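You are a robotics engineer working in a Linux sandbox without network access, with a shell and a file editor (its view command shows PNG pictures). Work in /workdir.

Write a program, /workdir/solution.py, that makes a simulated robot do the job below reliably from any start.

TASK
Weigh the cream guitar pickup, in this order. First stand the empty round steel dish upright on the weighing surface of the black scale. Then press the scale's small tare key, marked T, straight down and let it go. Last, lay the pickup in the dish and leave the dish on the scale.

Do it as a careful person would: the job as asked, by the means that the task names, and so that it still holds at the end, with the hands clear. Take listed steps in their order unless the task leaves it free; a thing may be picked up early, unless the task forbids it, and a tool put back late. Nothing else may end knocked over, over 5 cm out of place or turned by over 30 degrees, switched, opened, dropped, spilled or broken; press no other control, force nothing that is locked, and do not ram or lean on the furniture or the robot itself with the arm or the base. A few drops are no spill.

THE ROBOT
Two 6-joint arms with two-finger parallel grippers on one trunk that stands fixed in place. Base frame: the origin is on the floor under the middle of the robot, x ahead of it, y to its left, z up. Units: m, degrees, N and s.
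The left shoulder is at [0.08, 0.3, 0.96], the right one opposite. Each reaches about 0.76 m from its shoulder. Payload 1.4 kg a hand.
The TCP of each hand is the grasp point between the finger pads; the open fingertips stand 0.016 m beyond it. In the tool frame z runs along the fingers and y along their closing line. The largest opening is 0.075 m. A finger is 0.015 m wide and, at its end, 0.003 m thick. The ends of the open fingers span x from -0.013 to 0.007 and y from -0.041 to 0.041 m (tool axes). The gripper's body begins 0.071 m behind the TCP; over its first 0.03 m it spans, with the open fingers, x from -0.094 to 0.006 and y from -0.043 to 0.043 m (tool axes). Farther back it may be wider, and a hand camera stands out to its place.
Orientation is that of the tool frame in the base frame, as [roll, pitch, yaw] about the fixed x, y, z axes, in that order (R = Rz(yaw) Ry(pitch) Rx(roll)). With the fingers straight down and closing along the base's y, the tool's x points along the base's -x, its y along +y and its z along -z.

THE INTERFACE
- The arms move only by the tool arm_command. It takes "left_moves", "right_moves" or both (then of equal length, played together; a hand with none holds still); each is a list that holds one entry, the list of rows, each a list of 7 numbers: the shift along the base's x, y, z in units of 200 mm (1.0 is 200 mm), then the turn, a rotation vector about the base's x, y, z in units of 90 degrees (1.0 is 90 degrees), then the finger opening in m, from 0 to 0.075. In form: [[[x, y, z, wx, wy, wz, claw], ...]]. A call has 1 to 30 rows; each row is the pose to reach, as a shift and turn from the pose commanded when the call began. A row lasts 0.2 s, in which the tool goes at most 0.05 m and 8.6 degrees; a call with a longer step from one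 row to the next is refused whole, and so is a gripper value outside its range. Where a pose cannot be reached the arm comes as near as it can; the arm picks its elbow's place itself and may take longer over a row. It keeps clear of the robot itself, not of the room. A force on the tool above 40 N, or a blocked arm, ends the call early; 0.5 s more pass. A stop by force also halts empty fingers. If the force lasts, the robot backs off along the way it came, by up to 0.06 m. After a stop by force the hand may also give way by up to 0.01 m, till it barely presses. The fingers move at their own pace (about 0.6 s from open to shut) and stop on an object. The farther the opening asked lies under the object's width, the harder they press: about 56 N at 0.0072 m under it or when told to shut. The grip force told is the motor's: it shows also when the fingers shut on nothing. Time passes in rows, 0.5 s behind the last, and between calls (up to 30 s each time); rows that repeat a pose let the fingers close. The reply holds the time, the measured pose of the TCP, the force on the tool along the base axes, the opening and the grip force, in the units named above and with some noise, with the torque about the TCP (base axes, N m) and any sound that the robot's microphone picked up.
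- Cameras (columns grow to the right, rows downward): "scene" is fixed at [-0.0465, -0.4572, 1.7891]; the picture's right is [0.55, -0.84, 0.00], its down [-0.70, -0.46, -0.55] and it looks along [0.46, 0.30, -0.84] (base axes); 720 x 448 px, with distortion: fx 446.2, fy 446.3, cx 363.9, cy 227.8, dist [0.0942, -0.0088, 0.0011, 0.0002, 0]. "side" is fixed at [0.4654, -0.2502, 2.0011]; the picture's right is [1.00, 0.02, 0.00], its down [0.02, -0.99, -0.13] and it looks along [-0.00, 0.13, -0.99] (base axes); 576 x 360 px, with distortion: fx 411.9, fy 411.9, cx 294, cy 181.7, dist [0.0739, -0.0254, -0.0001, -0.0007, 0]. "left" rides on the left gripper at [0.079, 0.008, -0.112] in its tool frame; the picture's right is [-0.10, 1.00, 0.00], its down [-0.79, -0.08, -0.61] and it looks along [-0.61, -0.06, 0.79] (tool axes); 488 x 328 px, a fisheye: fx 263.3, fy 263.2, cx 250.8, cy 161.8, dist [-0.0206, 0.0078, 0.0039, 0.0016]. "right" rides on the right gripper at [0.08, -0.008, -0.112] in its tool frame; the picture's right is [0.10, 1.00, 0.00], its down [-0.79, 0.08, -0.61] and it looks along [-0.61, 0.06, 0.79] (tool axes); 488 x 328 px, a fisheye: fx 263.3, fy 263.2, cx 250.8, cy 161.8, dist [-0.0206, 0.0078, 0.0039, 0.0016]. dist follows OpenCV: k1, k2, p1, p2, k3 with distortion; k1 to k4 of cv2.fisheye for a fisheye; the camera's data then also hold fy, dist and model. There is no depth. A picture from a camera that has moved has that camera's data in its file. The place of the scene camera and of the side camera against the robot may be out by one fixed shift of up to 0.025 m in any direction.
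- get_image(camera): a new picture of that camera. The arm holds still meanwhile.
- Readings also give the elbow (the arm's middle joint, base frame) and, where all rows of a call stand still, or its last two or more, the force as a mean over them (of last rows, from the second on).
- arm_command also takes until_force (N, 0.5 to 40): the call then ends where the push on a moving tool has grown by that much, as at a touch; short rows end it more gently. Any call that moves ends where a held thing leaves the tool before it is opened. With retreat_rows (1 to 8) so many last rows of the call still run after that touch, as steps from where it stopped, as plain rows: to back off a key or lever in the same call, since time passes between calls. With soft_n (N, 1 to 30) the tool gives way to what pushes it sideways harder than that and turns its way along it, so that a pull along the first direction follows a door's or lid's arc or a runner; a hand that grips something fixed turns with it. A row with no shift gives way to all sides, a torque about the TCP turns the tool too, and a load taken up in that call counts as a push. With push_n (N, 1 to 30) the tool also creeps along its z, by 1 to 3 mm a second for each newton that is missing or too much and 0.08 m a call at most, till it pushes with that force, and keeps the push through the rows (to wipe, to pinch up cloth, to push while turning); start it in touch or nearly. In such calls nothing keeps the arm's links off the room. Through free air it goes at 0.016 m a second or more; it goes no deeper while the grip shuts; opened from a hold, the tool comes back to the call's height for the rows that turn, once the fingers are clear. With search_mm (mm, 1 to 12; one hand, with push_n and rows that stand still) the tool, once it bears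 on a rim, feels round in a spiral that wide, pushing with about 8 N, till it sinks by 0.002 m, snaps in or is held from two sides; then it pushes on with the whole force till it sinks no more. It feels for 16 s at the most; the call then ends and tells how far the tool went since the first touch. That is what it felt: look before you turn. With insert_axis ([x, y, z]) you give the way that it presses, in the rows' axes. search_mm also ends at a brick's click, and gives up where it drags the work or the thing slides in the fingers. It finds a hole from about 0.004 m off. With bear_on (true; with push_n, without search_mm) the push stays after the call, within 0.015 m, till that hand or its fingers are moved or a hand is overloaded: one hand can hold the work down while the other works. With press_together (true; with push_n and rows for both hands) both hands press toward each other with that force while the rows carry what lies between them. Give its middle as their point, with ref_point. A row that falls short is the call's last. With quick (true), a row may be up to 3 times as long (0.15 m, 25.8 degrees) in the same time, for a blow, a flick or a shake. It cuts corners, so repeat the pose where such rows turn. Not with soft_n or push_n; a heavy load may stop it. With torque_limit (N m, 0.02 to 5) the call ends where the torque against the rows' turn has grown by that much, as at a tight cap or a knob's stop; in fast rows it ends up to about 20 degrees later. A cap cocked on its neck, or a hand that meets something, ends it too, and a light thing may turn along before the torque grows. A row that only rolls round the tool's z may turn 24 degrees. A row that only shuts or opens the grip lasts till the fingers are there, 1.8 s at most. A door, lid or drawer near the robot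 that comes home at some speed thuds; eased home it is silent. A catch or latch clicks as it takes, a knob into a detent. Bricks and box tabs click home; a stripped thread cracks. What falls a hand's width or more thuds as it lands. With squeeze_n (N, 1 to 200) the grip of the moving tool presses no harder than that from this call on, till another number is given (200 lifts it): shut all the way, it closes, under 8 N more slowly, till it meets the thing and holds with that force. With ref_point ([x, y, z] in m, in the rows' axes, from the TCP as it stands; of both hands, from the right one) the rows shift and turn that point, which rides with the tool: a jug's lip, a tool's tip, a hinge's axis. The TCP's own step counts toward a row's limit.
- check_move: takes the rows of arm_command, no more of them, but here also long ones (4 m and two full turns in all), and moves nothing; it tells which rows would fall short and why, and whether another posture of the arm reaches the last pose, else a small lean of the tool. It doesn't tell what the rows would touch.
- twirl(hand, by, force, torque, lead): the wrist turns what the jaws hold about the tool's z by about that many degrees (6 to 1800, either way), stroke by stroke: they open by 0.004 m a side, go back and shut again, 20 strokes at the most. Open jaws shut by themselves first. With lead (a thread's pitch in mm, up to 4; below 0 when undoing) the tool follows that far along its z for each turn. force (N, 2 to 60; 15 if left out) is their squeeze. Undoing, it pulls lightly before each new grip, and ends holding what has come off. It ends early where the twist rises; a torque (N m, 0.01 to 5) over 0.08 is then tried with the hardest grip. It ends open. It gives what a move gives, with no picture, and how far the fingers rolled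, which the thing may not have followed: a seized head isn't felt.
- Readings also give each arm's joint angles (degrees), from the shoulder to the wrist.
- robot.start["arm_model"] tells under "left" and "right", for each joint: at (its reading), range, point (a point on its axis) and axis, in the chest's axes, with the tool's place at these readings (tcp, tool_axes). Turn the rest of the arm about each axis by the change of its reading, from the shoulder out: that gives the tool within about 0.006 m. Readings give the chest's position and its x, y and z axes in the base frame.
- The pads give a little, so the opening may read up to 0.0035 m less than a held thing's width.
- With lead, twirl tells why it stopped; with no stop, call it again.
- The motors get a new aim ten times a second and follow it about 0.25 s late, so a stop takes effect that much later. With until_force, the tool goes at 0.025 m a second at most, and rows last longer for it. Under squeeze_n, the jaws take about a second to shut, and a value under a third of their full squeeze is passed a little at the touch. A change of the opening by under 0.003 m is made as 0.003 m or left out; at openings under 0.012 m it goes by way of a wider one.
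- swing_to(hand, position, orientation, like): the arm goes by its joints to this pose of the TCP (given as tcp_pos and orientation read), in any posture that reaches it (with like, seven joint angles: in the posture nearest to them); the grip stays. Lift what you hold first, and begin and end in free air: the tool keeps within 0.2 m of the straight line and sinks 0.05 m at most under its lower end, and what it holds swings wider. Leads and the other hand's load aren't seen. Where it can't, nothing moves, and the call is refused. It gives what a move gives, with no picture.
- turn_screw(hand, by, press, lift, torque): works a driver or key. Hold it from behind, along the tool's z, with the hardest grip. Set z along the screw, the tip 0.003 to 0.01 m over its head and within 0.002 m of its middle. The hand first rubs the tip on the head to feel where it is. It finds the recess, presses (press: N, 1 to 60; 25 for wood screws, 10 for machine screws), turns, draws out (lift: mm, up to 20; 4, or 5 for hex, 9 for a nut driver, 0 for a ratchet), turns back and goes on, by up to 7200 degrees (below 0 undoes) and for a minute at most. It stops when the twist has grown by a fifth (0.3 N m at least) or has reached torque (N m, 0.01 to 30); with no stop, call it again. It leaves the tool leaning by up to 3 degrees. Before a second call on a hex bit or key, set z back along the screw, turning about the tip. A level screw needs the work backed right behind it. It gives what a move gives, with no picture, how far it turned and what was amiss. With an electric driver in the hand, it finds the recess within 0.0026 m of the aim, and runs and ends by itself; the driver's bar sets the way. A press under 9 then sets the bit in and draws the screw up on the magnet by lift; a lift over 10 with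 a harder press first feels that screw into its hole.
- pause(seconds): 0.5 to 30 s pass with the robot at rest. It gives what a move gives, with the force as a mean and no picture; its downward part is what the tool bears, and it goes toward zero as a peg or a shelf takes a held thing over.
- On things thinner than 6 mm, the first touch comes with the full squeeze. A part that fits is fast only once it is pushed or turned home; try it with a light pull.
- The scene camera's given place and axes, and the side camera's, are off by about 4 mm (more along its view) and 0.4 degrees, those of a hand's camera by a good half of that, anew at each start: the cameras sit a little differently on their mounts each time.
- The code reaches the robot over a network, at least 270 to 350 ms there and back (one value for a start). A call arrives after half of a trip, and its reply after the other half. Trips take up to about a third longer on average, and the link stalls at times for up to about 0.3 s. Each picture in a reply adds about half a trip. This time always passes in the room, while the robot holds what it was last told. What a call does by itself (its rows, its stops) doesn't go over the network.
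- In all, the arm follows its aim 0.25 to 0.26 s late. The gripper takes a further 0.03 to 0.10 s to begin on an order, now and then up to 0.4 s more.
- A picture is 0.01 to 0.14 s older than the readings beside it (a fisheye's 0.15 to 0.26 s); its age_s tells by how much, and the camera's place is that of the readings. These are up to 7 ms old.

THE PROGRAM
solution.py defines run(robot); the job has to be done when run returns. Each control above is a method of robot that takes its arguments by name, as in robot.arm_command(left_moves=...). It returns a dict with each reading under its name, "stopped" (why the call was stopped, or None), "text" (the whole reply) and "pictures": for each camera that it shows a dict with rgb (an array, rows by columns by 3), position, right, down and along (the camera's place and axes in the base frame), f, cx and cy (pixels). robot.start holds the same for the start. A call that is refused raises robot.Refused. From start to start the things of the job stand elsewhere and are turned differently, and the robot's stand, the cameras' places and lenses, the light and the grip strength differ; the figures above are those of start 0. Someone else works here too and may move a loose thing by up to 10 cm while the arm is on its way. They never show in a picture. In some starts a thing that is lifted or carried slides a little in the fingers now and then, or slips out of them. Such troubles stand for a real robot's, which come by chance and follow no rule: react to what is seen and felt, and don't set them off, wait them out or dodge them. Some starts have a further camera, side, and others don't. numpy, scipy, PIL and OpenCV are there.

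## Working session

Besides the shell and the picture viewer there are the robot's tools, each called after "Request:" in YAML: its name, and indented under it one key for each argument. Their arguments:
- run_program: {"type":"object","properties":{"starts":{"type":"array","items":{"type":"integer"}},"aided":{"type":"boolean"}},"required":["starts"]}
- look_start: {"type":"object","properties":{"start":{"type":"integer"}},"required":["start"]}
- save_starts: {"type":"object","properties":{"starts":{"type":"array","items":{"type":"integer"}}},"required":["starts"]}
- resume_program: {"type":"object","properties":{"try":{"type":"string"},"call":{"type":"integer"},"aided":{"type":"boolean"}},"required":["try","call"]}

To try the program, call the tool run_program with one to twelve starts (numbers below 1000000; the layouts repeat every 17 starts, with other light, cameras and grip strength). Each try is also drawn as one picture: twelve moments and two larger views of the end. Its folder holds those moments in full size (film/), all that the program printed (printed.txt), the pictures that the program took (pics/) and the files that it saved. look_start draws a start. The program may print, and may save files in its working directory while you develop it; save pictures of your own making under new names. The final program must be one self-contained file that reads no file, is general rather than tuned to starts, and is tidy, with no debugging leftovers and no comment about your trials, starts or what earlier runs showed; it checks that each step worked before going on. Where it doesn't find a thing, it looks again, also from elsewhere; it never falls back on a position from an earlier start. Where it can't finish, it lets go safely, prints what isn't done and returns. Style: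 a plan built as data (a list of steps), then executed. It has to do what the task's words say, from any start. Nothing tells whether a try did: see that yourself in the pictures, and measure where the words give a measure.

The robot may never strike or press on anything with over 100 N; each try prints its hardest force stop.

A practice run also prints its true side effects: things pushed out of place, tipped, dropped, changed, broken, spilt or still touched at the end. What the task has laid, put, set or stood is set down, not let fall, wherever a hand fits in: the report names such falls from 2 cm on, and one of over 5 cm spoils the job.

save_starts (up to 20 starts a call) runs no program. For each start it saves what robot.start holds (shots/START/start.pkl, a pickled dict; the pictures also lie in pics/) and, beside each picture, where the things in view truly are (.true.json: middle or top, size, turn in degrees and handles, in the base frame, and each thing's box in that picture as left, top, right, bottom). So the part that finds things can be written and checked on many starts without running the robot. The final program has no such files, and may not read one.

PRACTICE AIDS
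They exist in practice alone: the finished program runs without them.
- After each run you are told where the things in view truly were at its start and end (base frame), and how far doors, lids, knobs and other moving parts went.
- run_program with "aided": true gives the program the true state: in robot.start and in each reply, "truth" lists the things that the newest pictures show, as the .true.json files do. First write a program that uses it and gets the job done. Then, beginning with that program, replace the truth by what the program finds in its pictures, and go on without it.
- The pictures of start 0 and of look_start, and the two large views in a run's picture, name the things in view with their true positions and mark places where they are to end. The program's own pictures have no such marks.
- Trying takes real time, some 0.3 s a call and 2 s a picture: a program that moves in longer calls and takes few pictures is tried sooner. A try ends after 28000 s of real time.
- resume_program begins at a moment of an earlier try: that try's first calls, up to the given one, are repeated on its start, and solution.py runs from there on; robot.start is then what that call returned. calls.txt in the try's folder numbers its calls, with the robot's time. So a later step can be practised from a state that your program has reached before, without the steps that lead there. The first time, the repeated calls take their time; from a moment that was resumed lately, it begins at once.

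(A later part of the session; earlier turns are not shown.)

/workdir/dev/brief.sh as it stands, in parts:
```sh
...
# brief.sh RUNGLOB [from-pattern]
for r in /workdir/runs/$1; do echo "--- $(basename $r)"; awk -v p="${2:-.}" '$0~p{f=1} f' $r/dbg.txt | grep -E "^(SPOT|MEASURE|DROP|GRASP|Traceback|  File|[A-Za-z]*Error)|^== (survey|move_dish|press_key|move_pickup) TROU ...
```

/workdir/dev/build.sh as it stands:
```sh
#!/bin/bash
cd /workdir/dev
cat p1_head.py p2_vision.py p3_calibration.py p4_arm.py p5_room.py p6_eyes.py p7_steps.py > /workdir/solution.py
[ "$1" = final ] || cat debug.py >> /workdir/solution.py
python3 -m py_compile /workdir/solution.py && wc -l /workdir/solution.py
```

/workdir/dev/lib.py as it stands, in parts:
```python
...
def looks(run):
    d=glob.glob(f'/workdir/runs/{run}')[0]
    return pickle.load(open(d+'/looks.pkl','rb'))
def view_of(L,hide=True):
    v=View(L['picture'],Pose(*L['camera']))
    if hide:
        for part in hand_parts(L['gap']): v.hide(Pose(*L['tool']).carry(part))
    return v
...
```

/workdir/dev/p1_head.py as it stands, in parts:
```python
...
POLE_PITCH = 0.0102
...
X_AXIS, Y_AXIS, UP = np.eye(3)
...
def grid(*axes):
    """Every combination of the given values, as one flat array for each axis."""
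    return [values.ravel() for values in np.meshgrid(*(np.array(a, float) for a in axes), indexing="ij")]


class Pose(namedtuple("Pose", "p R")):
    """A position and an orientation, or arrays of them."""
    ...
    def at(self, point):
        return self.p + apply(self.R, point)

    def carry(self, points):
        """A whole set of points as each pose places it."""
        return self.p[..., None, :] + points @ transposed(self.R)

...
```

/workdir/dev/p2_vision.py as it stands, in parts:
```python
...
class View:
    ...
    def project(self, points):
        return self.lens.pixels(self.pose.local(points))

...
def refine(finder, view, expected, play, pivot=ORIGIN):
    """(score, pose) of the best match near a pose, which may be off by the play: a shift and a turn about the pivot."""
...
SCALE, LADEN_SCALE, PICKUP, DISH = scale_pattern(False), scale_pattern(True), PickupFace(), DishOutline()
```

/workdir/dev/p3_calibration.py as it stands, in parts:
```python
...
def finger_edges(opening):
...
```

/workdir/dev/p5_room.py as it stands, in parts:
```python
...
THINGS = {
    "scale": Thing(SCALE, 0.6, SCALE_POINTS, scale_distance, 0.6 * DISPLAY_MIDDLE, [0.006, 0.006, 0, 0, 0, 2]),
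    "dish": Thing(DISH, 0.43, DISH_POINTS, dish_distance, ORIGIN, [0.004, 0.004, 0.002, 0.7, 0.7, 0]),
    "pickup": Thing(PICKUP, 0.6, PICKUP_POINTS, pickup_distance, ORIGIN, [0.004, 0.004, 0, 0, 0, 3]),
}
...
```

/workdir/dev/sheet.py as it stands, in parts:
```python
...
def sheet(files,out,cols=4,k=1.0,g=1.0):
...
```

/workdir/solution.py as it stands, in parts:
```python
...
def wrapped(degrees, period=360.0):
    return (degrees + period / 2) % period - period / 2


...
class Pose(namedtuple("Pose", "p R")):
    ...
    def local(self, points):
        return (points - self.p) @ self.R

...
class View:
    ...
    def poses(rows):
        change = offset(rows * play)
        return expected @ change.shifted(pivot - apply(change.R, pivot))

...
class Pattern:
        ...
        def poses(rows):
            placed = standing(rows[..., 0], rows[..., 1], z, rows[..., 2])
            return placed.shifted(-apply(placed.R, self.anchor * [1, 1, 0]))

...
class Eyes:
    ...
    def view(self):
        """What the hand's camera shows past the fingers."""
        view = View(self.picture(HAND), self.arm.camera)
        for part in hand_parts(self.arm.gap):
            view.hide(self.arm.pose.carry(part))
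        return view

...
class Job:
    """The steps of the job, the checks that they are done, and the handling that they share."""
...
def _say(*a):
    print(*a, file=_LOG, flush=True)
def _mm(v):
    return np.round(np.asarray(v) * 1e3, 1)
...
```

View /workdir/runs/020_start1005/film.png

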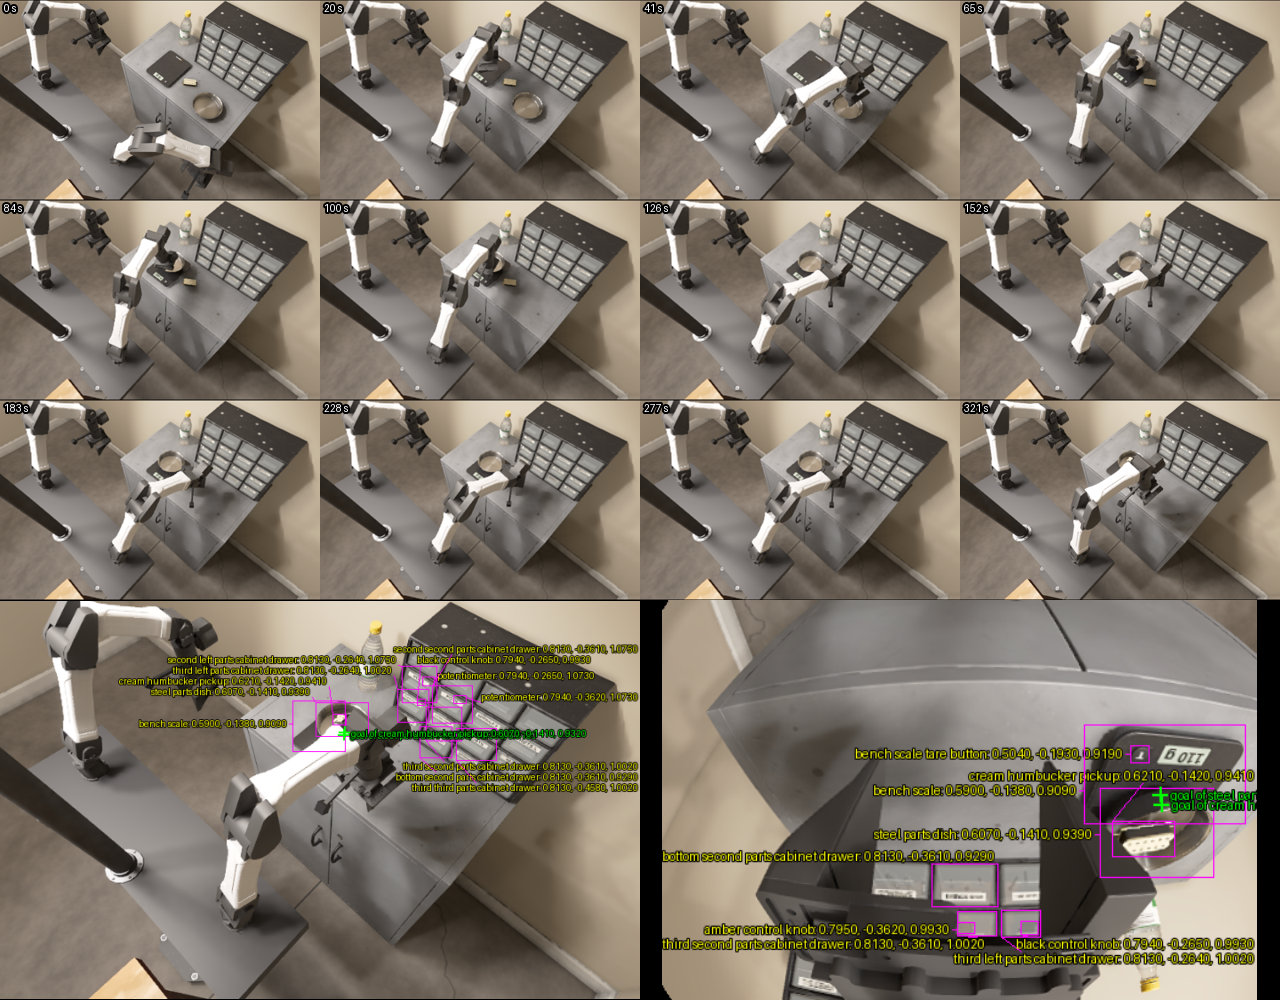

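```bash
cd /workdir/runs/020_start1005; tail -32 dbg.txt | cut -c1-160; cat /workdir/dev/lib.py; ls; ls pics
```

```text
 settle 1.2 trim [0. 0. 0. 0. 0. 0.] q [ -7.6  27.8  86.5  22.8  61.5 -28.7]
  #117 t279 n3 g[ 571.2 -299.3  922.9] e[ 0.2 -0.2  1.5] a0.7 F[ 0.  -1.4  1.2] gap 74.8/0   
 settle 1.5 trim [0. 0. 0. 0. 0. 0.] q [ -6.8  30.4  87.7  18.2  61.5 -28.1]
  #118 t281 n3 g[ 571.2 -299.3  922.9] e[ 0.4 -0.2  0.4] a0.6 F[-1.  -0.9  1.7] gap 66.3/57   
  #119 t283 n6 g[ 556.8 -309.3  963.6] e[-1.5  0.8 -5.6] a0.8 F[-0.4  0.9 -3.5] gap 66.3/57   
  #120 t285 n1 g[ 556.8 -309.3  963.6] e[-1.1  0.7 -4.9] a0.7 F[ 0.1  0.2 -2.9] gap 66.3/56   
  #121 t286 n1 g[ 556.8 -309.3  963.6] e[-0.4  0.4 -1.3] a0.5 F[ 0.8  0.5 -3.6] gap 66.3/57   
 settle 1.4 trim [-0.1 -0.7 -0.8 -0.2 -0.4 -0.3] q [ -8.2  25.9  85.1  26.2  60.9 -29.7]
  #122 t290 n13 g[ 557.5 -154.5 1003.2] e[-1.  -0.  17.4] a1.6 F[ 1.1 -1.3  1.6] gap 66.3/57   
  #123 t292 n2 g[ 557.5 -154.5 1003.2] e[-1.2  0.3  4.3] a0.4 F[-1.5  0.2 -0.5] gap 66.3/57   
  #124 t293 n1 g[ 557.5 -154.5 1003.2] e[-0.5 -0.3 -1.9] a0.4 F[-2.8 -0.2 -1.3] gap 66.3/57   
 settle 2.0 trim [-0.1 -0.2 -0.7 -0.4 -0.1 -0.3] q [16.3 23.8 81.  23.9 90.4  1.9]
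MEASURE #125 dish score 0.58 [ 590.3 -145.7  917.1] tilt 0.4 vs expected [-2.  -1.7 -0.1] [-0.2 -0.3  0. ] 
  #126 t296 n3 g[ 568.3 -152.4  973.1] e[ 0.   0.3 -0.4] a0.6 F[0.2 1.3 1.2] gap 66.3/57   
 settle 0.5 trim [-0.1 -0.2 -0.7 -0.4 -0.1 -0.3] q [16.1 27.1 82.7 19.1 89.9  1.6]
== set_down
  #127 t298 n3 g[ 573.3 -150.9  961.1] e[-0.9 -0.8 -0.5] a0.7 F[ 0.2 -0.8  1.9] gap 66.3/57   
  #128 t300 n6 g[ 576.7 -149.9  953.1] e[-0.5 -0.2  3.3] a0.5 F[-0.4 -0.1  2.6] gap 66.3/57   
  #129 t302 n3 g[ 576.7 -149.9  949.1] e[0.6 0.7 7.2] a0.7 F[-1.7 -1.   2.5] gap 66.3/57   
== let_go
  #130 t304 n2 g[ 577.3 -149.3  956.3] e[0.9 0.5 1.2] a0.3 F[0.9 0.7 1.3] gap 66.3/57   
  #131 t305 n3 g[ 577.3 -149.3  956.3] e[0.7 0.6 1. ] a0.3 F[0.7 0.1 0.1] gap 75.1/0   
  #132 t307 n1 g[ 578.  -148.7  957.4] e[-0.  0. -0.] a0.0 F[-1.1  0.1  0.4] gap 75.1/0   
  #133 t309 n6 g[ 556.3 -155.  1007.4] e[ 0.3  0.4 -3.7] a0.4 F[ 0.5 -0.4 -2.4] gap 75.1/0   
  #134 t312 n4 g[ 522.2 -166.  1042.1] e[ 1.9  0.5 -0.3] a0.2 F[-3.8 -0.6 -2.2] gap 75.1/0   
LOOK #135 scale_seen False weight None q [ 0.  -1.8  2.6  3.2 -0.4 -2. ] scale [ 572.3 -141.   902.6] -0.9 slack [0. 0. 0.]
SPOT dish [ 594.8 -142.3  920.6] 0.0 score 0.53 
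  #136 t314 n1 g[ 521.  -166.8 1045.6] e[-1.1  0.3 -4.7] a0.8 F[ 1.1  0.1 -1.4] gap 75.1/0   
LOOK #137 scale_seen False weight None q [ 0.  -1.8  2.6  3.2 -0.4 -2. ] scale [ 572.3 -141.   902.6] -0.9 slack [0. 0. 0.]
SPOT pickup [ 606.2 -144.   934.6] 99.2 score 0.79 
== withdraw
  #138 t320 n10 g[ 400. -350. 1030.] e[-0.5  1.8 -2.4] a0.4 F[2.8 0.  0.4] gap 75.1/0   
import pickle,sys,os,glob,time
HERE=os.path.dirname(os.path.abspath(__file__))
exec(''.join(open(f'{HERE}/{f}').read() for f in ('p1_head.py','p2_vision.py','p3_calibration.py','p4_arm.py','p5_room.py','p6_eyes.py')))
from sheet import sheet
np.set_printoptions(linewidth=220,suppress=True,precision=2)
def looks(run):
    d=glob.glob(f'/workdir/runs/{run}')[0]
    return pickle.load(open(d+'/looks.pkl','rb'))
def view_of(L,hide=True):
    v=View(L['picture'],Pose(*L['camera']))
    if hide:
        for part in hand_parts(L['gap']): v.hide(Pose(*L['tool']).carry(part))
    return v
def true_pose(L,name):
    t=L['truth'].get({'dish':'steel parts dish','pickup':'cream humbucker pickup'}[name]); pan=L['truth'].get('bench scale pan')
    if t is None or 'scale' not in L['things']: return None
    return standing(*Pose(*L['things']['scale']).at(np.array(t['centre'])+PAN_MIDDLE-pan['top']-UP*{'dish':.021,'pickup':.009}[name]),t['yaw']+Pose(*L['things']['scale']).yaw)
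def show(L,k=1.,dots=True):
    im=cv2.resize(L['picture']['rgb'][...,::-1],None,fx=k,fy=k,interpolation=cv2.INTER_CUBIC); v=view_of(L)
    if dots:
        for name,p in L['things'].items():
            pts=THINGS[name].points if name!='scale' else np.vstack([OUTLINE_EDGES.points[::3],KEY_TOP])
            for u in v.project(Pose(*p).carry(pts)):
                if np.abs(u).max()<2000: cv2.circle(im,tuple(((u+.5)*k).astype(int).tolist()),1,(0,255,0),-1)
    cv2.putText(im,f"#{L['n']}",(5,15),0,.5,(0,255,255),1); return im
if __name__=='__main__':
    Ls=looks(sys.argv[1]); ns=[int(a) for a in sys.argv[4:]]
    sheet([show(L,float(sys.argv[3])) for L in Ls if not ns or L['n'] in ns],'/workdir/view/s.png',int(sys.argv[2]))
calls.txt
cmds.pkl
dbg.txt
film
film.png
looks.pkl
pics
printed.txt
solution.py
000_left.json
000_left.png
000_right.json
000_right.png
000_scene.json
000_scene.png
000_side.json
000_side.png
006_right.json
006_right.png
009_right.json
009_right.png
012_right.json
012_right.png
015_right.json
015_right.png
018_right.json
018_right.png
021_right.json
021_right.png
030_right.json
030_right.png
034_right.json
034_right.png
047_right.json
047_right.png
050_right.json
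050_right.png
054_right.json
054_right.png
067_right.json
067_right.png
069_right.json
069_right.png
072_right.json
072_right.png
083_right.json
083_right.png
086_right.json
086_right.png
099_right.json
099_right.png
101_right.json
101_right.png
110_right.json
110_right.png
112_right.json
112_right.png
121_right.json
121_right.png
123_right.json
123_right.png
131_right.json
131_right.png
134_right.json
134_right.png
144_right.json
144_right.png
146_right.json
146_right.png
158_right.json
158_right.png
169_right.json
169_right.png
171_right.json
171_right.png
```

```bash
cd /workdir/runs; grep -H "GRASP" 01[5-9]_*/dbg.txt 020*/dbg.txt | sed -E 's/Grip\(name=.pickup., //; s/, least.*//; s#/dbg.txt##' | sort | uniq | awk '{print $1,$3,$4}' | tr '\n' ';' ; echo; grep -l "get round" 01[5-9]_*/dbg.txt 020*/dbg.txt; cat /workdir/dev/t_plan.py | head -40
```

```text
015_start103:GRASP 1.6 opening=0.075;015_start105:GRASP 2.1 opening=0.075;015_start107:GRASP 1.7 opening=0.058;015_start109:GRASP 1.3 opening=0.058;015_start111:GRASP 1.2 opening=0.058;015_start112:GRASP 1.0 opening=0.058;015_start113:GRASP 1.5 opening=0.058;015_start114:GRASP 2.0 opening=0.058;015_start115:GRASP 2.6 opening=0.058;015_start116:GRASP 1.4 opening=0.075;015_start117:GRASP 1.5 opening=0.058;015_start118:GRASP 2.1 opening=0.075;016_start119:GRASP 2.5 opening=0.075;016_start121:GRASP 1.9 opening=0.075;016_start123:GRASP 1.0 opening=0.058;016_start125:GRASP 1.6 opening=0.075;016_start125:GRASP 2.2 opening=0.075;016_start127:GRASP 1.0 opening=0.058;016_start129:GRASP 0.7 opening=0.058;016_start131:GRASP 1.9 opening=0.058;016_start133:GRASP 1.4 opening=0.075;016_start135:GRASP 2.9 opening=0.075;016_start137:GRASP 1.6 opening=0.075;016_start140:GRASP 1.0 opening=0.058;016_start142:GRASP 2.2 opening=0.075;017_start123:GRASP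 1.0 opening=0.058;017_start137:GRASP 1.7 opening=0.075;018_start129:GRASP 0.7 opening=0.058;018_start131:GRASP 2.0 opening=0.058;018_start133:GRASP 1.4 opening=0.075;018_start137:GRASP 1.8 opening=0.075;019_start119:GRASP 2.1 opening=0.075;019_start119:GRASP 2.6 opening=0.075;019_start121:GRASP 0.7 opening=0.058;019_start121:GRASP 1.4 opening=0.075;019_start127:GRASP 1.0 opening=0.058;019_start127:GRASP 7.9 opening=0.058;019_start140:GRASP 1.0 opening=0.058;020_start1003:GRASP 2.5 opening=0.075;020_start1004:GRASP 1.6 opening=0.075;020_start1005:GRASP 1.6 opening=0.075;020_start1005:GRASP 1.7 opening=0.075;020_start1005:GRASP 1.9 opening=0.075;020_start1006:GRASP 2.1 opening=0.075;020_start1007:GRASP 1.0 opening=0.058;020_start1008:GRASP 1.9 opening=0.058;020_start1009:GRASP 2.1 opening=0.075;020_start1010:GRASP 1.3 opening=0.058;020_start1011:GRASP 1.9 opening=0.058;020_start1012:GRASP 1.3 opening=0.058;020_start1013:GRASP 1.0 opening=0.058;020_start1014:GRASP 1.9 opening=0.058;
020_start1005/dbg.txt
import time,sys,os,pickle,types
exec(''.join(open(f).read() for f in ('p1_head.py','p2_vision.py','p3_calibration.py','p4_arm.py','p5_room.py')))
import kin
np.set_printoptions(linewidth=220,suppress=True,precision=0)
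def desc(pl,pose):
    q,sp=pl.arm.solve(pose); z=pl.facing(pose.p).T@pose.R[:,2]
    return f'f{np.degrees(np.arctan2(z[0],-z[2])):3.0f} s{np.degrees(np.arcsin(z[1])):3.0f} r{q[5]:4.0f} sp{sp:2.0f}'
def pick(pl,pk,goal):
    g,c=pl.pickup_grasp(pk,goal); line=f' | pick c{c:.1f} '
    if c<np.inf:
        hold=pk.inverse()@g
        if hold.R[0,2]<0: hold=standing(0,0,0,180)@hold
        p2,c2=pl.pickup_hand(goal,hold); line+=f'{desc(pl,g)} {hold.p*1e3} -> {desc(pl,p2)} c{c2:.1f}'
    return c,line
for s in range(17):
    d,T=kin.load(s); arm=Arm(types.SimpleNamespace(start=d)); room=Room(); pl=Planner(arm,room)
    pan=np.array(T['bench scale pan']['top']); room.put('scale',standing(pan[0]-.018,pan[1],.9,0))
    lows=[pl.viewpoint(room.poses['scale'].at(DISPLAY_MIDDLE/2),r).carry(hand_points(.075))[:,2].min() for r in (0,-70,70)]
    room.put('dish',standing(*T['steel parts dish']['centre'][:2],.9,0)); P=T['cream humbucker pickup']; room.put('pickup',standing(*P['centre'][:2],.9,P['yaw']))
    lows+=[pl.viewpoint(room.poses[n].p,0).carry(hand_points(.075))[:,2].min() for n in ('dish','pickup')]
    goal=standing(pan[0],pan[1],.918,0); t0=time.time(); aim=goal.shifted(-DISH_SETBACK*pl.facing(pan)[:,0])
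    g,c=pl.dish_grasp(room.poses['dish'],aim); 
    dish=room.poses['dish']; hold=dish.inverse()@g; hold=standing(0,0,0,angle_about(UP,-hold.p,X_AXIS))@hold
    p2,c2=pl.dish_hand(aim,hold)
    line=f'{s:2d} dish c{c:.1f} {desc(pl,g)} -> {desc(pl,p2)}'
    room.put('dish',goal)
    k,c=pl.key_hand(room.poses['scale'].at(KEY_TOP)); line+=f' | key {desc(pl,k)}'
    pk=room.poses['pickup']; c,l=pick(pl,pk,goal); line+=l
    line+=f' low {min(lows)*1e3-900:.0f} {time.time()-t0:.1f}s'
    if c>3:
        try:
            o,a,b=pl.pickup_slide(pk); p2=b@a.inverse()@pk; room.put('pickup',p2)
            line+=f'\n      slide {o*1e3:.0f} {desc(pl,a)} -> {desc(pl,b)} {p2.p*1e3} turn {wrapped(p2.yaw-pk.yaw):.0f}'+pick(pl,p2,goal)[1]
        except Trouble as e: line+=f'\n      {e}'
    print(line,flush=True)
```

```bash
cd /workdir/dev; cat > t_h.py <<'E'
from lib import *
import sys
Ls=looks(sys.argv[1]); ims=[]
for L in Ls:
    if L['n'] not in [int(a) for a in sys.argv[2:]]: continue
    k=4; v=view_of(L); im=cv2.resize(L['picture']['rgb'][...,::-1],None,fx=k,fy=k,interpolation=cv2.INTER_CUBIC)
    s,p=refine(PICKUP,v,Pose(*L['things']['pickup']),THINGS['pickup'].play)
    def dots(P,c):
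        for u in v.project(P): cv2.circle(im,tuple(((u+.5)*k).astype(int).tolist()),2,c,-1)
    x,y=grid((np.arange(6)-2.5)*POLE_PITCH,(-.009,.009)); dots(p.carry(np.stack([x,y,0*x+.018],-1)),(0,0,255))
    dots(p.carry(np.array([[sx*.034,sy*.009,.018] for sx in(-1,1) for sy in (-1,1)])),(255,0,0))
    dots(Pose(*L['tool']).carry(finger_edges(L['gap']).points),(0,255,0))
    c=v.project(p.at(UP*.018)); c=(c*k).astype(int)
    ims.append(im[max(c[1]-300,0):c[1]+400, max(c[0]-600,0):c[0]+600])
    print(L['n'],s,L['state'][6:12]*[1e3,1e3,1e3,1,1,1])
cv2.imwrite('/workdir/view/h.png',np.vstack(ims))
E
python3 t_h.py 020_start1005 53; sed -n 50,62p /workdir/runs/020_start1005/calls.txt | cut -c1-150
```

```text
53 0.8025939732181062 [-1.74 -2.54 -1.13 -0.17  0.3   0.18]
50 117.7 s arm_command
51 118.0 s get_image
52 126.3 s arm_command
53 126.7 s get_image
54 129.6 s arm_command
55 131.1 s arm_command
56 132.6 s arm_command
57 134.4 s arm_command
58 136.1 s arm_command
59 137.9 s arm_command
60 140.4 s arm_command
61 143.6 s arm_command
62 144.0 s get_image
```

View /workdir/view/h.png

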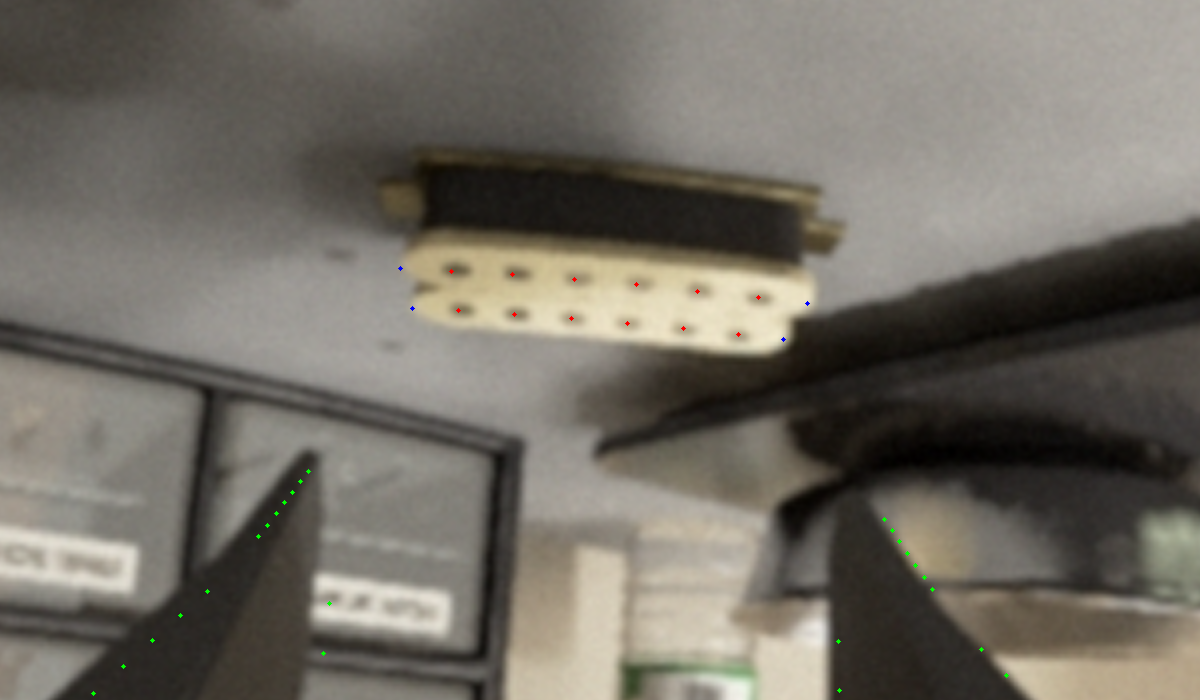

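```bash
cd /workdir/dev; cat > hook_low.py <<'E'

# dev: extra looks low over the pickup
def _low(job, tag):
    v = job.eyes.view()
    exp = job.room.poses["pickup"]
    s, p = refine(PICKUP, v, exp, THINGS["pickup"].play)
    t = job.arm.pose
    _say(f"LOW {tag} #{job.eyes.robot.n} score {s:.2f} shift in tool axes {_mm((p.p - exp.p) @ t.R)} yaw {wrapped(p.yaw-exp.yaw,180):.1f} top in tool {_mm(t.local(p.at(UP*.018)))} ends {_mm(np.sort(t.local(p.carry(np.array([[a*.025,b*.009,.018] for a in (-1,1) for b in (-1,1)])))[:,1])[[0,-1]]+[-.009,.009])}")
_ap = Job.approach
def _approach(job, name, pose, opening):
    out = _ap(job, name, pose, opening)
    if name == "pickup":
        _low(job, "22mm")
        _st = job.arm.settle
        def once(*a, **k):
            r = _st(*a, **k); del job.arm.settle
            _low(job, f"down {r*1e3:.1f}")
            return r
        job.arm.settle = once
    return out
Job.approach = _approach
E
./build.sh; cat hook_low.py >> /workdir/solution.py
```

```text
1455 /workdir/solution.py
```

Request:
run_program:
  starts: [1005,1003,1004,1006,1009]
  aided: true

```text
start 1005: the program ran to its end; ended at 282 s after 129 calls; force stops 0; side effects: none; picture: runs/021_start1005/film.png
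truly, at the start (base frame, m): steel parts dish middle [0.532, -0.451, 0.921], turned 110.0 degrees; bench scale pan top [0.608, -0.138, 0.918], turned -90.0 degrees; bench scale tare button middle [0.504, -0.193, 0.919], slid to -0.0 (shut 0.0, open 0.002); cream humbucker pickup middle [0.596, -0.29, 0.909], turned -56.0 degrees; parts dish top [0.532, -0.451, 0.914], turned 110.0 degrees
truly, at the end (base frame, m): steel parts dish middle [0.608, -0.142, 0.939], turned 141.0 degrees; bench scale pan top [0.608, -0.138, 0.918], turned -90.0 degrees; bench scale tare button middle [0.504, -0.193, 0.919], slid to -0.0 (shut 0.0, open 0.002); cream humbucker pickup middle [0.613, -0.144, 0.941], turned 17.0 degrees; parts dish top [0.608, -0.142, 0.932], turned 141.0 degrees; bench scale middle [0.59, -0.138, 0.909], turned -90.0 degrees; potentiometer middle [0.794, -0.362, 1.073], turned 180.0 degrees; amber control knob middle [0.795, -0.362, 0.993], turned -180.0 degrees; potentiometer middle [0.794, -0.265, 1.073], turned 180.0 degrees; black control knob middle [0.794, -0.265, 0.993], turned -180.0 degrees; third second parts cabinet drawer middle [0.813, -0.361, 1.002], slid to 0.0 (shut 0.0, open 0.125); second second parts cabinet drawer middle [0.813, -0.361, 1.075], slid to 0.0 (shut 0.0, open 0.125); third left parts cabinet drawer middle [0.813, -0.264, 1.002], slid to 0.0 (shut 0.0, open 0.125); second left parts cabinet drawer middle [0.813, -0.264, 1.075], slid to 0.0 (shut 0.0, open 0.125); bottom second parts cabinet drawer middle [0.813, -0.361, 0.929], slid to 0.0 (shut 0.0, open 0.125); third third parts cabinet drawer middle [0.813, -0.458, 1.002], slid to 0.0 (shut 0.0, open 0.125)
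truly, parts that move: bench scale tare button slides from 0 (shut) to 2 (open) mm: -0 at the start, -0 to 2 on the way, -0 at the end; third second parts cabinet drawer slides from 0 (shut) to 125 (open) mm: 0 at the start, 0 to 0 on the way, 0 at the end; second second parts cabinet drawer slides from 0 (shut) to 125 (open) mm: 0 at the start, 0 to 0 on the way, 0 at the end; third left parts cabinet drawer slides from 0 (shut) to 125 (open) mm: 0 at the start, 0 to 0 on the way, 0 at the end; bottom second parts cabinet drawer slides from 0 (shut) to 125 (open) mm: 0 at the start, 0 to 0 on the way, 0 at the end; second left parts cabinet drawer slides from 0 (shut) to 125 (open) mm: 0 at the start, 0 to 0 on the way, 0 at the end; third third parts cabinet drawer slides from 0 (shut) to 125 (open) mm: 0 at the start, 0 to 0 on the way, 0 at the end; bottom left parts cabinet drawer slides from 0 (shut) to 125 (open) mm: 0 at the start, 0 to 0 on the way, 0 at the end
Trying to lay the pickup in the dish: the fingers do not get round the pickup.
Trying to lay the pickup in the dish: the fingers do not get round the pickup.
Trying to lay the pickup in the dish: the fingers do not get round the pickup.
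Trying to lay the pickup in the dish: the move ended early: stopped in row 8 (right hand): the held thing left the tool; the commanded pose is now the measured one.
Done: the pickup lies in the dish on the tared scale.

start 1003: the program ran to its end; ended at 189 s after 85 calls; force stops 0; side effects: none; picture: runs/021_start1003/film.png
truly, at the start (base frame, m): steel parts dish middle [0.529, -0.377, 0.921], turned -102.0 degrees; bench scale pan top [0.608, 0.03, 0.918], turned -90.0 degrees; bench scale tare button middle [0.504, -0.025, 0.919], slid to -0.0 (shut 0.0, open 0.002); cream humbucker pickup middle [0.644, -0.17, 0.909], turned 64.0 degrees; parts dish top [0.529, -0.377, 0.914], turned -102.0 degrees; bench scale middle [0.59, 0.03, 0.909], turned -90.0 degrees
truly, at the end (base frame, m): steel parts dish middle [0.608, 0.028, 0.939], turned -31.0 degrees; bench scale pan top [0.608, 0.03, 0.918], turned -90.0 degrees; bench scale tare button middle [0.504, -0.025, 0.919], slid to -0.0 (shut 0.0, open 0.002); cream humbucker pickup middle [0.609, 0.027, 0.941], turned 118.0 degrees; parts dish top [0.608, 0.028, 0.932], turned -31.0 degrees; bench scale middle [0.59, 0.03, 0.909], turned -90.0 degrees; amber control knob middle [0.795, -0.362, 0.993], turned -180.0 degrees; potentiometer middle [0.794, -0.362, 1.073], turned 180.0 degrees; potentiometer middle [0.794, -0.265, 1.073], turned 180.0 degrees; black control knob middle [0.794, -0.265, 0.993], turned -180.0 degrees; neck screw middle [0.778, -0.268, 0.915], turned -171.0 degrees; third second parts cabinet drawer middle [0.813, -0.361, 1.002], slid to 0.0 (shut 0.0, open 0.125); second second parts cabinet drawer middle [0.813, -0.361, 1.075], slid to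 0.0 (shut 0.0, open 0.125); third left parts cabinet drawer middle [0.813, -0.264, 1.002], slid to 0.0 (shut 0.0, open 0.125); second left parts cabinet drawer middle [0.813, -0.264, 1.075], slid to 0.0 (shut 0.0, open 0.125); bottom second parts cabinet drawer middle [0.813, -0.361, 0.929], slid to 0.0 (shut 0.0, open 0.125)
truly, parts that move: bench scale tare button slides from 0 (shut) to 2 (open) mm: -0 at the start, -0 to 2 on the way, -0 at the end; third second parts cabinet drawer slides from 0 (shut) to 125 (open) mm: 0 at the start, 0 to 0 on the way, 0 at the end; second second parts cabinet drawer slides from 0 (shut) to 125 (open) mm: 0 at the start, 0 to 0 on the way, 0 at the end; third left parts cabinet drawer slides from 0 (shut) to 125 (open) mm: 0 at the start, 0 to 0 on the way, 0 at the end; second left parts cabinet drawer slides from 0 (shut) to 125 (open) mm: 0 at the start, 0 to 0 on the way, 0 at the end; bottom second parts cabinet drawer slides from 0 (shut) to 125 (open) mm: 0 at the start, 0 to 0 on the way, 0 at the end; bottom left parts cabinet drawer slides from 0 (shut) to 125 (open) mm: 0 at the start, 0 to 0 on the way, 0 at the end; top left parts cabinet drawer slides from 0 (shut) to 125 (open) mm: 0 at the start, 0 to 0 on the way, 0 at the end
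Done: the pickup lies in the dish on the tared scale.

start 1004: the program ran to its end; ended at 175 s after 82 calls; force stops 0; side effects: none; picture: runs/021_start1004/film.png
truly, at the start (base frame, m): steel parts dish middle [0.636, -0.367, 0.921], turned -14.0 degrees; bench scale pan top [0.608, 0.016, 0.918], turned -90.0 degrees; bench scale tare button middle [0.504, -0.039, 0.919], slid to -0.0 (shut 0.0, open 0.002); cream humbucker pickup middle [0.687, -0.21, 0.909], turned 98.0 degrees; parts dish top [0.636, -0.367, 0.914], turned -14.0 degrees; bench scale middle [0.59, 0.016, 0.909], turned -90.0 degrees
truly, at the end (base frame, m): steel parts dish middle [0.609, 0.022, 0.939], turned 40.0 degrees; bench scale pan top [0.608, 0.016, 0.918], turned -90.0 degrees; bench scale tare button middle [0.504, -0.039, 0.919], slid to -0.0 (shut 0.0, open 0.002); cream humbucker pickup middle [0.616, 0.027, 0.941], turned 121.0 degrees; parts dish top [0.609, 0.022, 0.932], turned 40.0 degrees; bench scale middle [0.59, 0.016, 0.909], turned -90.0 degrees; amber control knob middle [0.795, -0.362, 0.993], turned -180.0 degrees; black control knob middle [0.794, -0.265, 0.993], turned -180.0 degrees; neck screw middle [0.778, -0.268, 0.915], turned -171.0 degrees; third second parts cabinet drawer middle [0.813, -0.361, 1.002], slid to 0.0 (shut 0.0, open 0.125); second second parts cabinet drawer middle [0.813, -0.361, 1.075], slid to 0.0 (shut 0.0, open 0.125); third left parts cabinet drawer middle [0.813, -0.264, 1.002], slid to 0.0 (shut 0.0, open 0.125); bottom second parts cabinet drawer middle [0.813, -0.361, 0.929], slid to 0.0 (shut 0.0, open 0.125); second left parts cabinet drawer middle [0.813, -0.264, 1.075], slid to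 0.0 (shut 0.0, open 0.125); third third parts cabinet drawer middle [0.813, -0.458, 1.002], slid to 0.0 (shut 0.0, open 0.125); second third parts cabinet drawer middle [0.813, -0.458, 1.075], slid to 0.0 (shut 0.0, open 0.125)
truly, parts that move: bench scale tare button slides from 0 (shut) to 2 (open) mm: -0 at the start, -0 to 2 on the way, -0 at the end; third second parts cabinet drawer slides from 0 (shut) to 125 (open) mm: 0 at the start, 0 to 0 on the way, 0 at the end; second second parts cabinet drawer slides from 0 (shut) to 125 (open) mm: 0 at the start, 0 to 0 on the way, 0 at the end; third left parts cabinet drawer slides from 0 (shut) to 125 (open) mm: 0 at the start, 0 to 0 on the way, 0 at the end; second left parts cabinet drawer slides from 0 (shut) to 125 (open) mm: 0 at the start, 0 to 0 on the way, 0 at the end; bottom second parts cabinet drawer slides from 0 (shut) to 125 (open) mm: 0 at the start, 0 to 0 on the way, 0 at the end; bottom left parts cabinet drawer slides from 0 (shut) to 125 (open) mm: 0 at the start, 0 to 0 on the way, 0 at the end; top left parts cabinet drawer slides from 0 (shut) to 125 (open) mm: 0 at the start, 0 to 0 on the way, 0 at the end
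Done: the pickup lies in the dish on the tared scale.

start 1006: the program ran to its end; ended at 169 s after 78 calls; force stops 0; side effects: none; picture: runs/021_start1006/film.png
truly, at the start (base frame, m): steel parts dish middle [0.589, -0.345, 0.921], turned 10.0 degrees; bench scale pan top [0.608, 0.019, 0.918], turned -90.0 degrees; bench scale tare button middle [0.504, -0.036, 0.919], slid to -0.0 (shut 0.0, open 0.002); cream humbucker pickup middle [0.532, -0.194, 0.909], turned 104.0 degrees; parts dish top [0.589, -0.345, 0.914], turned 10.0 degrees; bench scale middle [0.59, 0.019, 0.909], turned -90.0 degrees
truly, at the end (base frame, m): steel parts dish middle [0.607, 0.019, 0.939], turned 68.0 degrees; bench scale pan top [0.608, 0.019, 0.918], turned -90.0 degrees; bench scale tare button middle [0.504, -0.036, 0.919], slid to -0.0 (shut 0.0, open 0.002); cream humbucker pickup middle [0.61, 0.02, 0.941], turned 119.0 degrees; parts dish top [0.607, 0.019, 0.932], turned 68.0 degrees; bench scale middle [0.59, 0.019, 0.909], turned -90.0 degrees; potentiometer middle [0.794, -0.362, 1.073], turned 180.0 degrees; amber control knob middle [0.795, -0.362, 0.993], turned -180.0 degrees; black control knob middle [0.794, -0.265, 0.993], turned -180.0 degrees; neck screw middle [0.778, -0.268, 0.915], turned -171.0 degrees; third second parts cabinet drawer middle [0.813, -0.361, 1.002], slid to 0.0 (shut 0.0, open 0.125); second second parts cabinet drawer middle [0.813, -0.361, 1.075], slid to 0.0 (shut 0.0, open 0.125); third left parts cabinet drawer middle [0.813, -0.264, 1.002], slid to 0.0 (shut 0.0, open 0.125); second left parts cabinet drawer middle [0.813, -0.264, 1.075], slid to 0.0 (shut 0.0, open 0.125); bottom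 second parts cabinet drawer middle [0.813, -0.361, 0.929], slid to 0.0 (shut 0.0, open 0.125); third third parts cabinet drawer middle [0.813, -0.458, 1.002], slid to 0.0 (shut 0.0, open 0.125)
truly, parts that move: bench scale tare button slides from 0 (shut) to 2 (open) mm: -0 at the start, -0 to 2 on the way, -0 at the end; third second parts cabinet drawer slides from 0 (shut) to 125 (open) mm: 0 at the start, 0 to 0 on the way, 0 at the end; second second parts cabinet drawer slides from 0 (shut) to 125 (open) mm: 0 at the start, 0 to 0 on the way, 0 at the end; third left parts cabinet drawer slides from 0 (shut) to 125 (open) mm: 0 at the start, 0 to 0 on the way, 0 at the end; second left parts cabinet drawer slides from 0 (shut) to 125 (open) mm: 0 at the start, 0 to 0 on the way, 0 at the end; bottom second parts cabinet drawer slides from 0 (shut) to 125 (open) mm: 0 at the start, 0 to 0 on the way, 0 at the end; bottom left parts cabinet drawer slides from 0 (shut) to 125 (open) mm: 0 at the start, 0 to 0 on the way, 0 at the end; top left parts cabinet drawer slides from 0 (shut) to 125 (open) mm: 0 at the start, 0 to 0 on the way, 0 at the end
Done: the pickup lies in the dish on the tared scale.

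start 1009: the program ran to its end; ended at 225 s after 107 calls; force stops 0; side effects: none; picture: runs/021_start1009/film.png
truly, at the start (base frame, m): steel parts dish middle [0.628, -0.339, 0.921], turned -91.0 degrees; bench scale pan top [0.608, 0.014, 0.918], turned -90.0 degrees; bench scale tare button middle [0.504, -0.041, 0.919], slid to -0.0 (shut 0.0, open 0.002); cream humbucker pickup middle [0.692, -0.163, 0.909], turned -100.0 degrees; parts dish top [0.628, -0.339, 0.914], turned -91.0 degrees; bench scale middle [0.59, 0.014, 0.909], turned -90.0 degrees; bottom left parts cabinet drawer middle [0.813, -0.264, 0.929], slid to 0.0 (shut 0.0, open 0.125); bottom second parts cabinet drawer middle [0.813, -0.361, 0.929], slid to 0.0 (shut 0.0, open 0.125); third left parts cabinet drawer middle [0.813, -0.264, 1.002], slid to 0.0 (shut 0.0, open 0.125); third second parts cabinet drawer middle [0.813, -0.361, 1.002], slid to 0.0 (shut 0.0, open 0.125); right cupboard door middle [0.457, -0.425, 0.47], turned to 0.0 degrees (shut 0.0, open 105.0); tremolo spring middle [0.8, -0.482, 0.916], turned -171.0 degrees; tremolo spring middle [0.812, -0.458, 0.916], turned -180.0 degrees; spare bridge post middle [0.8, -0.459, 0.995], turned -171.0 degrees; bottom third parts cabinet drawer middle [0.813, -0.458, 0.929], slid to 0.0 (shut 0.0, open 0.125); spare bridge post middle [0.812, -0.435, 0.995], turned 180.0 degrees
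truly, at the end (base frame, m): steel parts dish middle [0.613, 0.014, 0.939], turned -46.0 degrees; bench scale pan top [0.608, 0.014, 0.918], turned -90.0 degrees; bench scale tare button middle [0.504, -0.041, 0.919], slid to -0.0 (shut 0.0, open 0.002); cream humbucker pickup middle [0.615, 0.018, 0.941], turned -62.0 degrees; parts dish top [0.613, 0.014, 0.932], turned -46.0 degrees; bench scale middle [0.59, 0.014, 0.909], turned -90.0 degrees; amber control knob middle [0.795, -0.362, 0.993], turned -180.0 degrees; third second parts cabinet drawer middle [0.813, -0.361, 1.002], slid to 0.0 (shut 0.0, open 0.125); second second parts cabinet drawer middle [0.813, -0.361, 1.075], slid to 0.0 (shut 0.0, open 0.125); third left parts cabinet drawer middle [0.813, -0.264, 1.002], slid to 0.0 (shut 0.0, open 0.125); bottom second parts cabinet drawer middle [0.813, -0.361, 0.929], slid to 0.0 (shut 0.0, open 0.125); third third parts cabinet drawer middle [0.813, -0.458, 1.002], slid to 0.0 (shut 0.0, open 0.125); second left parts cabinet drawer middle [0.813, -0.264, 1.075], slid to 0.0 (shut 0.0, open 0.125); second third parts cabinet drawer middle [0.813, -0.458, 1.075], slid to 0.0 (shut 0.0, open 0.125); top second parts cabinet drawer middle [0.813, -0.361, 1.148], slid to 0.0 (shut 0.0, open 0.125); bottom left parts cabinet drawer middle [0.813, -0.264, 0.929], slid to 0.0 (shut 0.0, open 0.125)
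truly, parts that move: bench scale tare button slides from 0 (shut) to 2 (open) mm: -0 at the start, -0 to 2 on the way, -0 at the end; bottom left parts cabinet drawer slides from 0 (shut) to 125 (open) mm: 0 at the start, 0 to 0 on the way, 0 at the end; bottom second parts cabinet drawer slides from 0 (shut) to 125 (open) mm: 0 at the start, 0 to 0 on the way, 0 at the end; third left parts cabinet drawer slides from 0 (shut) to 125 (open) mm: 0 at the start, 0 to 0 on the way, 0 at the end; third second parts cabinet drawer slides from 0 (shut) to 125 (open) mm: 0 at the start, 0 to 0 on the way, 0 at the end; right cupboard door turns from 0 (shut) to 105 (open) degrees: 0 at the start, 0 to 0 on the way, 0 at the end; bottom third parts cabinet drawer slides from 0 (shut) to 125 (open) mm: 0 at the start, 0 to 0 on the way, 0 at the end; second left parts cabinet drawer slides from 0 (shut) to 125 (open) mm: 0 at the start, 0 to 0 on the way, 0 at the end
Trying to lay the pickup in the dish: the fingers do not get round the pickup.
Done: the pickup lies in the dish on the tared scale.
```

```bash
cd /workdir/runs; for r in 021*; do echo $r; grep -E "^LOW|MEASURE.*pickup|TROUBLE" $r/dbg.txt | cut -c1-190; done
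```

```text
021_start1003
MEASURE #57 pickup score 0.81 [ 657.7 -171.9  904.1] tilt 0.0 vs expected [2.1 0.4 0. ] [ 0.   0.  -0.2] ERR [ 2.7 -0.2  0. ] yaw -1.5 true tilt 0
LOW 22mm #62 score 0.56 shift in tool axes [-4.5 -1.3  4.8] yaw 1.5 top in tool [-4.   0.  38.8] ends [-34.2  34.3]
LOW down 2.7 #65 score 0.36 shift in tool axes [ 3.9 -0.1 -4.2] yaw -0.5 top in tool [-2.  -1.4  9.3] ends [-36.   33.1]
021_start1004
MEASURE #58 pickup score 0.76 [ 680.8 -200.5  904.1] tilt 0.0 vs expected [0.7 2.4 0. ] [ 0.  0. -1.] ERR [-1.2 -0.2  0. ] yaw -0.4 true tilt 0
LOW 22mm #60 score 0.48 shift in tool axes [-1.3  0.7  1.4] yaw 2.2 top in tool [ 4.4  1.5 33.7] ends [-32.8  35.9]
LOW down 1.6 #63 score 0.35 shift in tool axes [-5.1  9.9  5.6] yaw 1.9 top in tool [-9.1 11.  14.7] ends [-23.3  45.3]
021_start1005
MEASURE #54 pickup score 0.80 [ 579.8 -293.7  901.9] tilt 0.0 vs expected [1.6 0.8 0. ] [0.  0.  1.6] ERR [ 2.6  0.4 -0.8] yaw 1.6 true tilt 0
LOW 22mm #58 score 0.64 shift in tool axes [-0.9  1.7  1. ] yaw -1.1 top in tool [ 4.1  2.6 32.8] ends [-31.6  36.8]
LOW down 13.5 #61 score 0.45 shift in tool axes [ 4.6  2.  -5.3] yaw -2.0 top in tool [12.2  5.6  7.8] ends [-28.7  40. ]
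== take TROUBLE the fingers do not get round the pickup
== move_pickup TROUBLE the fingers do not get round the pickup
MEASURE #67 pickup score 0.77 [ 579.2 -292.9  902.3] tilt 0.0 vs expected [ 11.5 -17.7   0. ] [ 0.  0. -0.] ERR [ 1.2 -0.1 -0.6] yaw -0.1 true tilt 0
LOW 22mm #70 score 0.62 shift in tool axes [ 1.4 -0.5 -1.2] yaw 0.5 top in tool [ 6.  -0.  29.3] ends [-34.1  34. ]
LOW down 16.8 #73 score 0.57 shift in tool axes [-4.4 -2.3  4.1] yaw -2.1 top in tool [ 7.3  2.4 16.8] ends [-31.9  36.8]
== take TROUBLE the fingers do not get round the pickup
== move_pickup TROUBLE the fingers do not get round the pickup
MEASURE #79 pickup score 0.76 [ 591.  -290.2  902.6] tilt 0.0 vs expected [ 0.6 -0.1  0. ] [ 0.   0.  -0.2] ERR [ 1.9  0.5 -0.4] yaw 0.3 true tilt 0
LOW 22mm #81 score 0.56 shift in tool axes [ 0.3  2.6 -0.4] yaw -0.0 top in tool [ 0.4  2.  33.1] ends [-32.5  36.5]
LOW down 13.2 #84 score 0.50 shift in tool axes [ 7.1  2.6 -8.2] yaw 2.9 top in tool [11.7  5.7  8.6] ends [-29.1  40.5]
== take TROUBLE the fingers do not get round the pickup
== move_pickup TROUBLE the fingers do not get round the pickup
MEASURE #90 pickup score 0.74 [ 590.5 -289.2  902.6] tilt 0.0 vs expected [0.3 0.4 0. ] [ 0.   0.  -1.1] ERR [ 1.6  1.2 -0.4] yaw 0.0 true tilt 0
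LOW 22mm #92 score 0.59 shift in tool axes [ 1.8  2.6 -2. ] yaw 0.4 top in tool [ 4.   2.1 32.2] ends [-32.4  36.6]
LOW down 0.8 #94 score 0.53 shift in tool axes [ 3.1  2.2 -3.3] yaw -1.5 top in tool [-5.4  1.8  8.8] ends [-32.5  36.1]
== take TROUBLE the move ended early: stopped in row 8 (right hand): the held thing left the tool; the commanded pose is now the measured one
== move_pickup TROUBLE the move ended early: stopped in row 8 (right hand): the held thing left the tool; the commanded pose is now the measured one
MEASURE #104 pickup score 0.86 [ 568.4 -299.2  902.9] tilt 0.0 vs expected [ 1.4 -1.3  0. ] [ 0.   0.  -0.3] ERR [ 1.6 -1.4  0. ] yaw -0.2 true tilt 0
LOW 22mm #106 score 0.71 shift in tool axes [-0.8 -1.4  0.8] yaw -0.3 top in tool [ 3.8 -1.3 28.9] ends [-19.4  16.9]
LOW down 0.9 #109 score 0.42 shift in tool axes [-0.8 -1.8  0.8] yaw 0.0 top in tool [-6.3 -1.4  6.5] ends [-19.5  16.7]
021_start1006
MEASURE #54 pickup score 0.77 [ 542.6 -192.2  903. ] tilt 0.0 vs expected [0.3 1.  0. ] [0.  0.  0.5] ERR [ 0.  -1.1 -0.3] yaw 0.3 true tilt 0
LOW 22mm #56 score 0.67 shift in tool axes [ 0.8 -0.4 -0.8] yaw -0.4 top in tool [ 5.5 -0.3 30.3] ends [-34.4  33.8]
LOW down 1.0 #58 score 0.48 shift in tool axes [ 1.7  0.2 -1.8] yaw -2.1 top in tool [-2.9 -0.3  6.9] ends [-34.7  34. ]
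021_start1009
MEASURE #65 pickup score 0.72 [ 685.5 -148.5  904. ] tilt 0.0 vs expected [3.9 1.7 0. ] [ 0.   0.  -1.8] ERR [6.6 2.  0. ] yaw -1.8 true tilt 0
LOW 22mm #67 score 0.47 shift in tool axes [ 8.1 -1.4 -8.7] yaw 2.0 top in tool [11.4 -1.1 26.2] ends [-35.3  33. ]
LOW down 14.0 #70 score 0.43 shift in tool axes [ 3.6 -1.7 -4.2] yaw 1.7 top in tool [ 9.  -4.7 12.8] ends [-38.9  29.5]
== take TROUBLE the fingers do not get round the pickup
== move_pickup TROUBLE the fingers do not get round the pickup
MEASURE #76 pickup score 0.71 [ 687.8 -148.6  904. ] tilt 0.0 vs expected [1.5 2.1 0. ] [ 0.   0.  -1.6] ERR [5.9 1.9 0. ] yaw -1.1 true tilt 0
LOW 22mm #79 score 0.33 shift in tool axes [ 8.   1.  -8.5] yaw -0.8 top in tool [ 4.9  1.  28.2] ends [-33.5  35.6]
LOW down 1.6 #82 score 0.21 shift in tool axes [-0.7  7.1  0.8] yaw 3.3 top in tool [-9.7  6.3 15.8] ends [-27.7  40.3]
```

```bash
cd /workdir/dev; cat > t_h.py <<'E'
from lib import *
import sys
ims=[]
for a in sys.argv[1:]:
  run,ns=a.split(':')
  for L in looks(run):
    if L['n'] not in [int(a) for a in ns.split(',')]: continue
    k=2.5; v=view_of(L); im=cv2.resize(L['picture']['rgb'][...,::-1],None,fx=k,fy=k,interpolation=cv2.INTER_CUBIC)
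    p=Pose(*L['things']['pickup'])
    def dots(P,c):
        for u in v.project(P): cv2.circle(im,tuple(((u+.5)*k).astype(int).tolist()),2,c,-1)
    x,y=grid((np.arange(6)-2.5)*POLE_PITCH,(-.009,.009)); dots(p.carry(np.stack([x,y,0*x+.018],-1)),(0,0,255))
    dots(p.carry(np.array([[sx*.034,sy*.009,.018] for sx in(-1,1) for sy in (-1,1)])),(255,0,0))
    dots(Pose(*L['tool']).carry(finger_edges(L['gap']).points),(0,255,0))
    c=v.project(p.at(UP*.018)); c=(c*k).astype(int)
    im=np.pad(im,((400,400),(400,400),(0,0)))[c[1]+400-170:c[1]+400+170, c[0]:c[0]+800][:,80:-80].copy()
    cv2.putText(im,f"{run[-4:]} #{L['n']}",(5,15),0,.5,(0,255,255),1); ims.append(im)
sheet(ims,'/workdir/view/h.png',2)
E
python3 t_h.py 021_start1005:58,61,81,84 021_start1009:67,70 021_start1006:56,58
```

```text
(no output)
```

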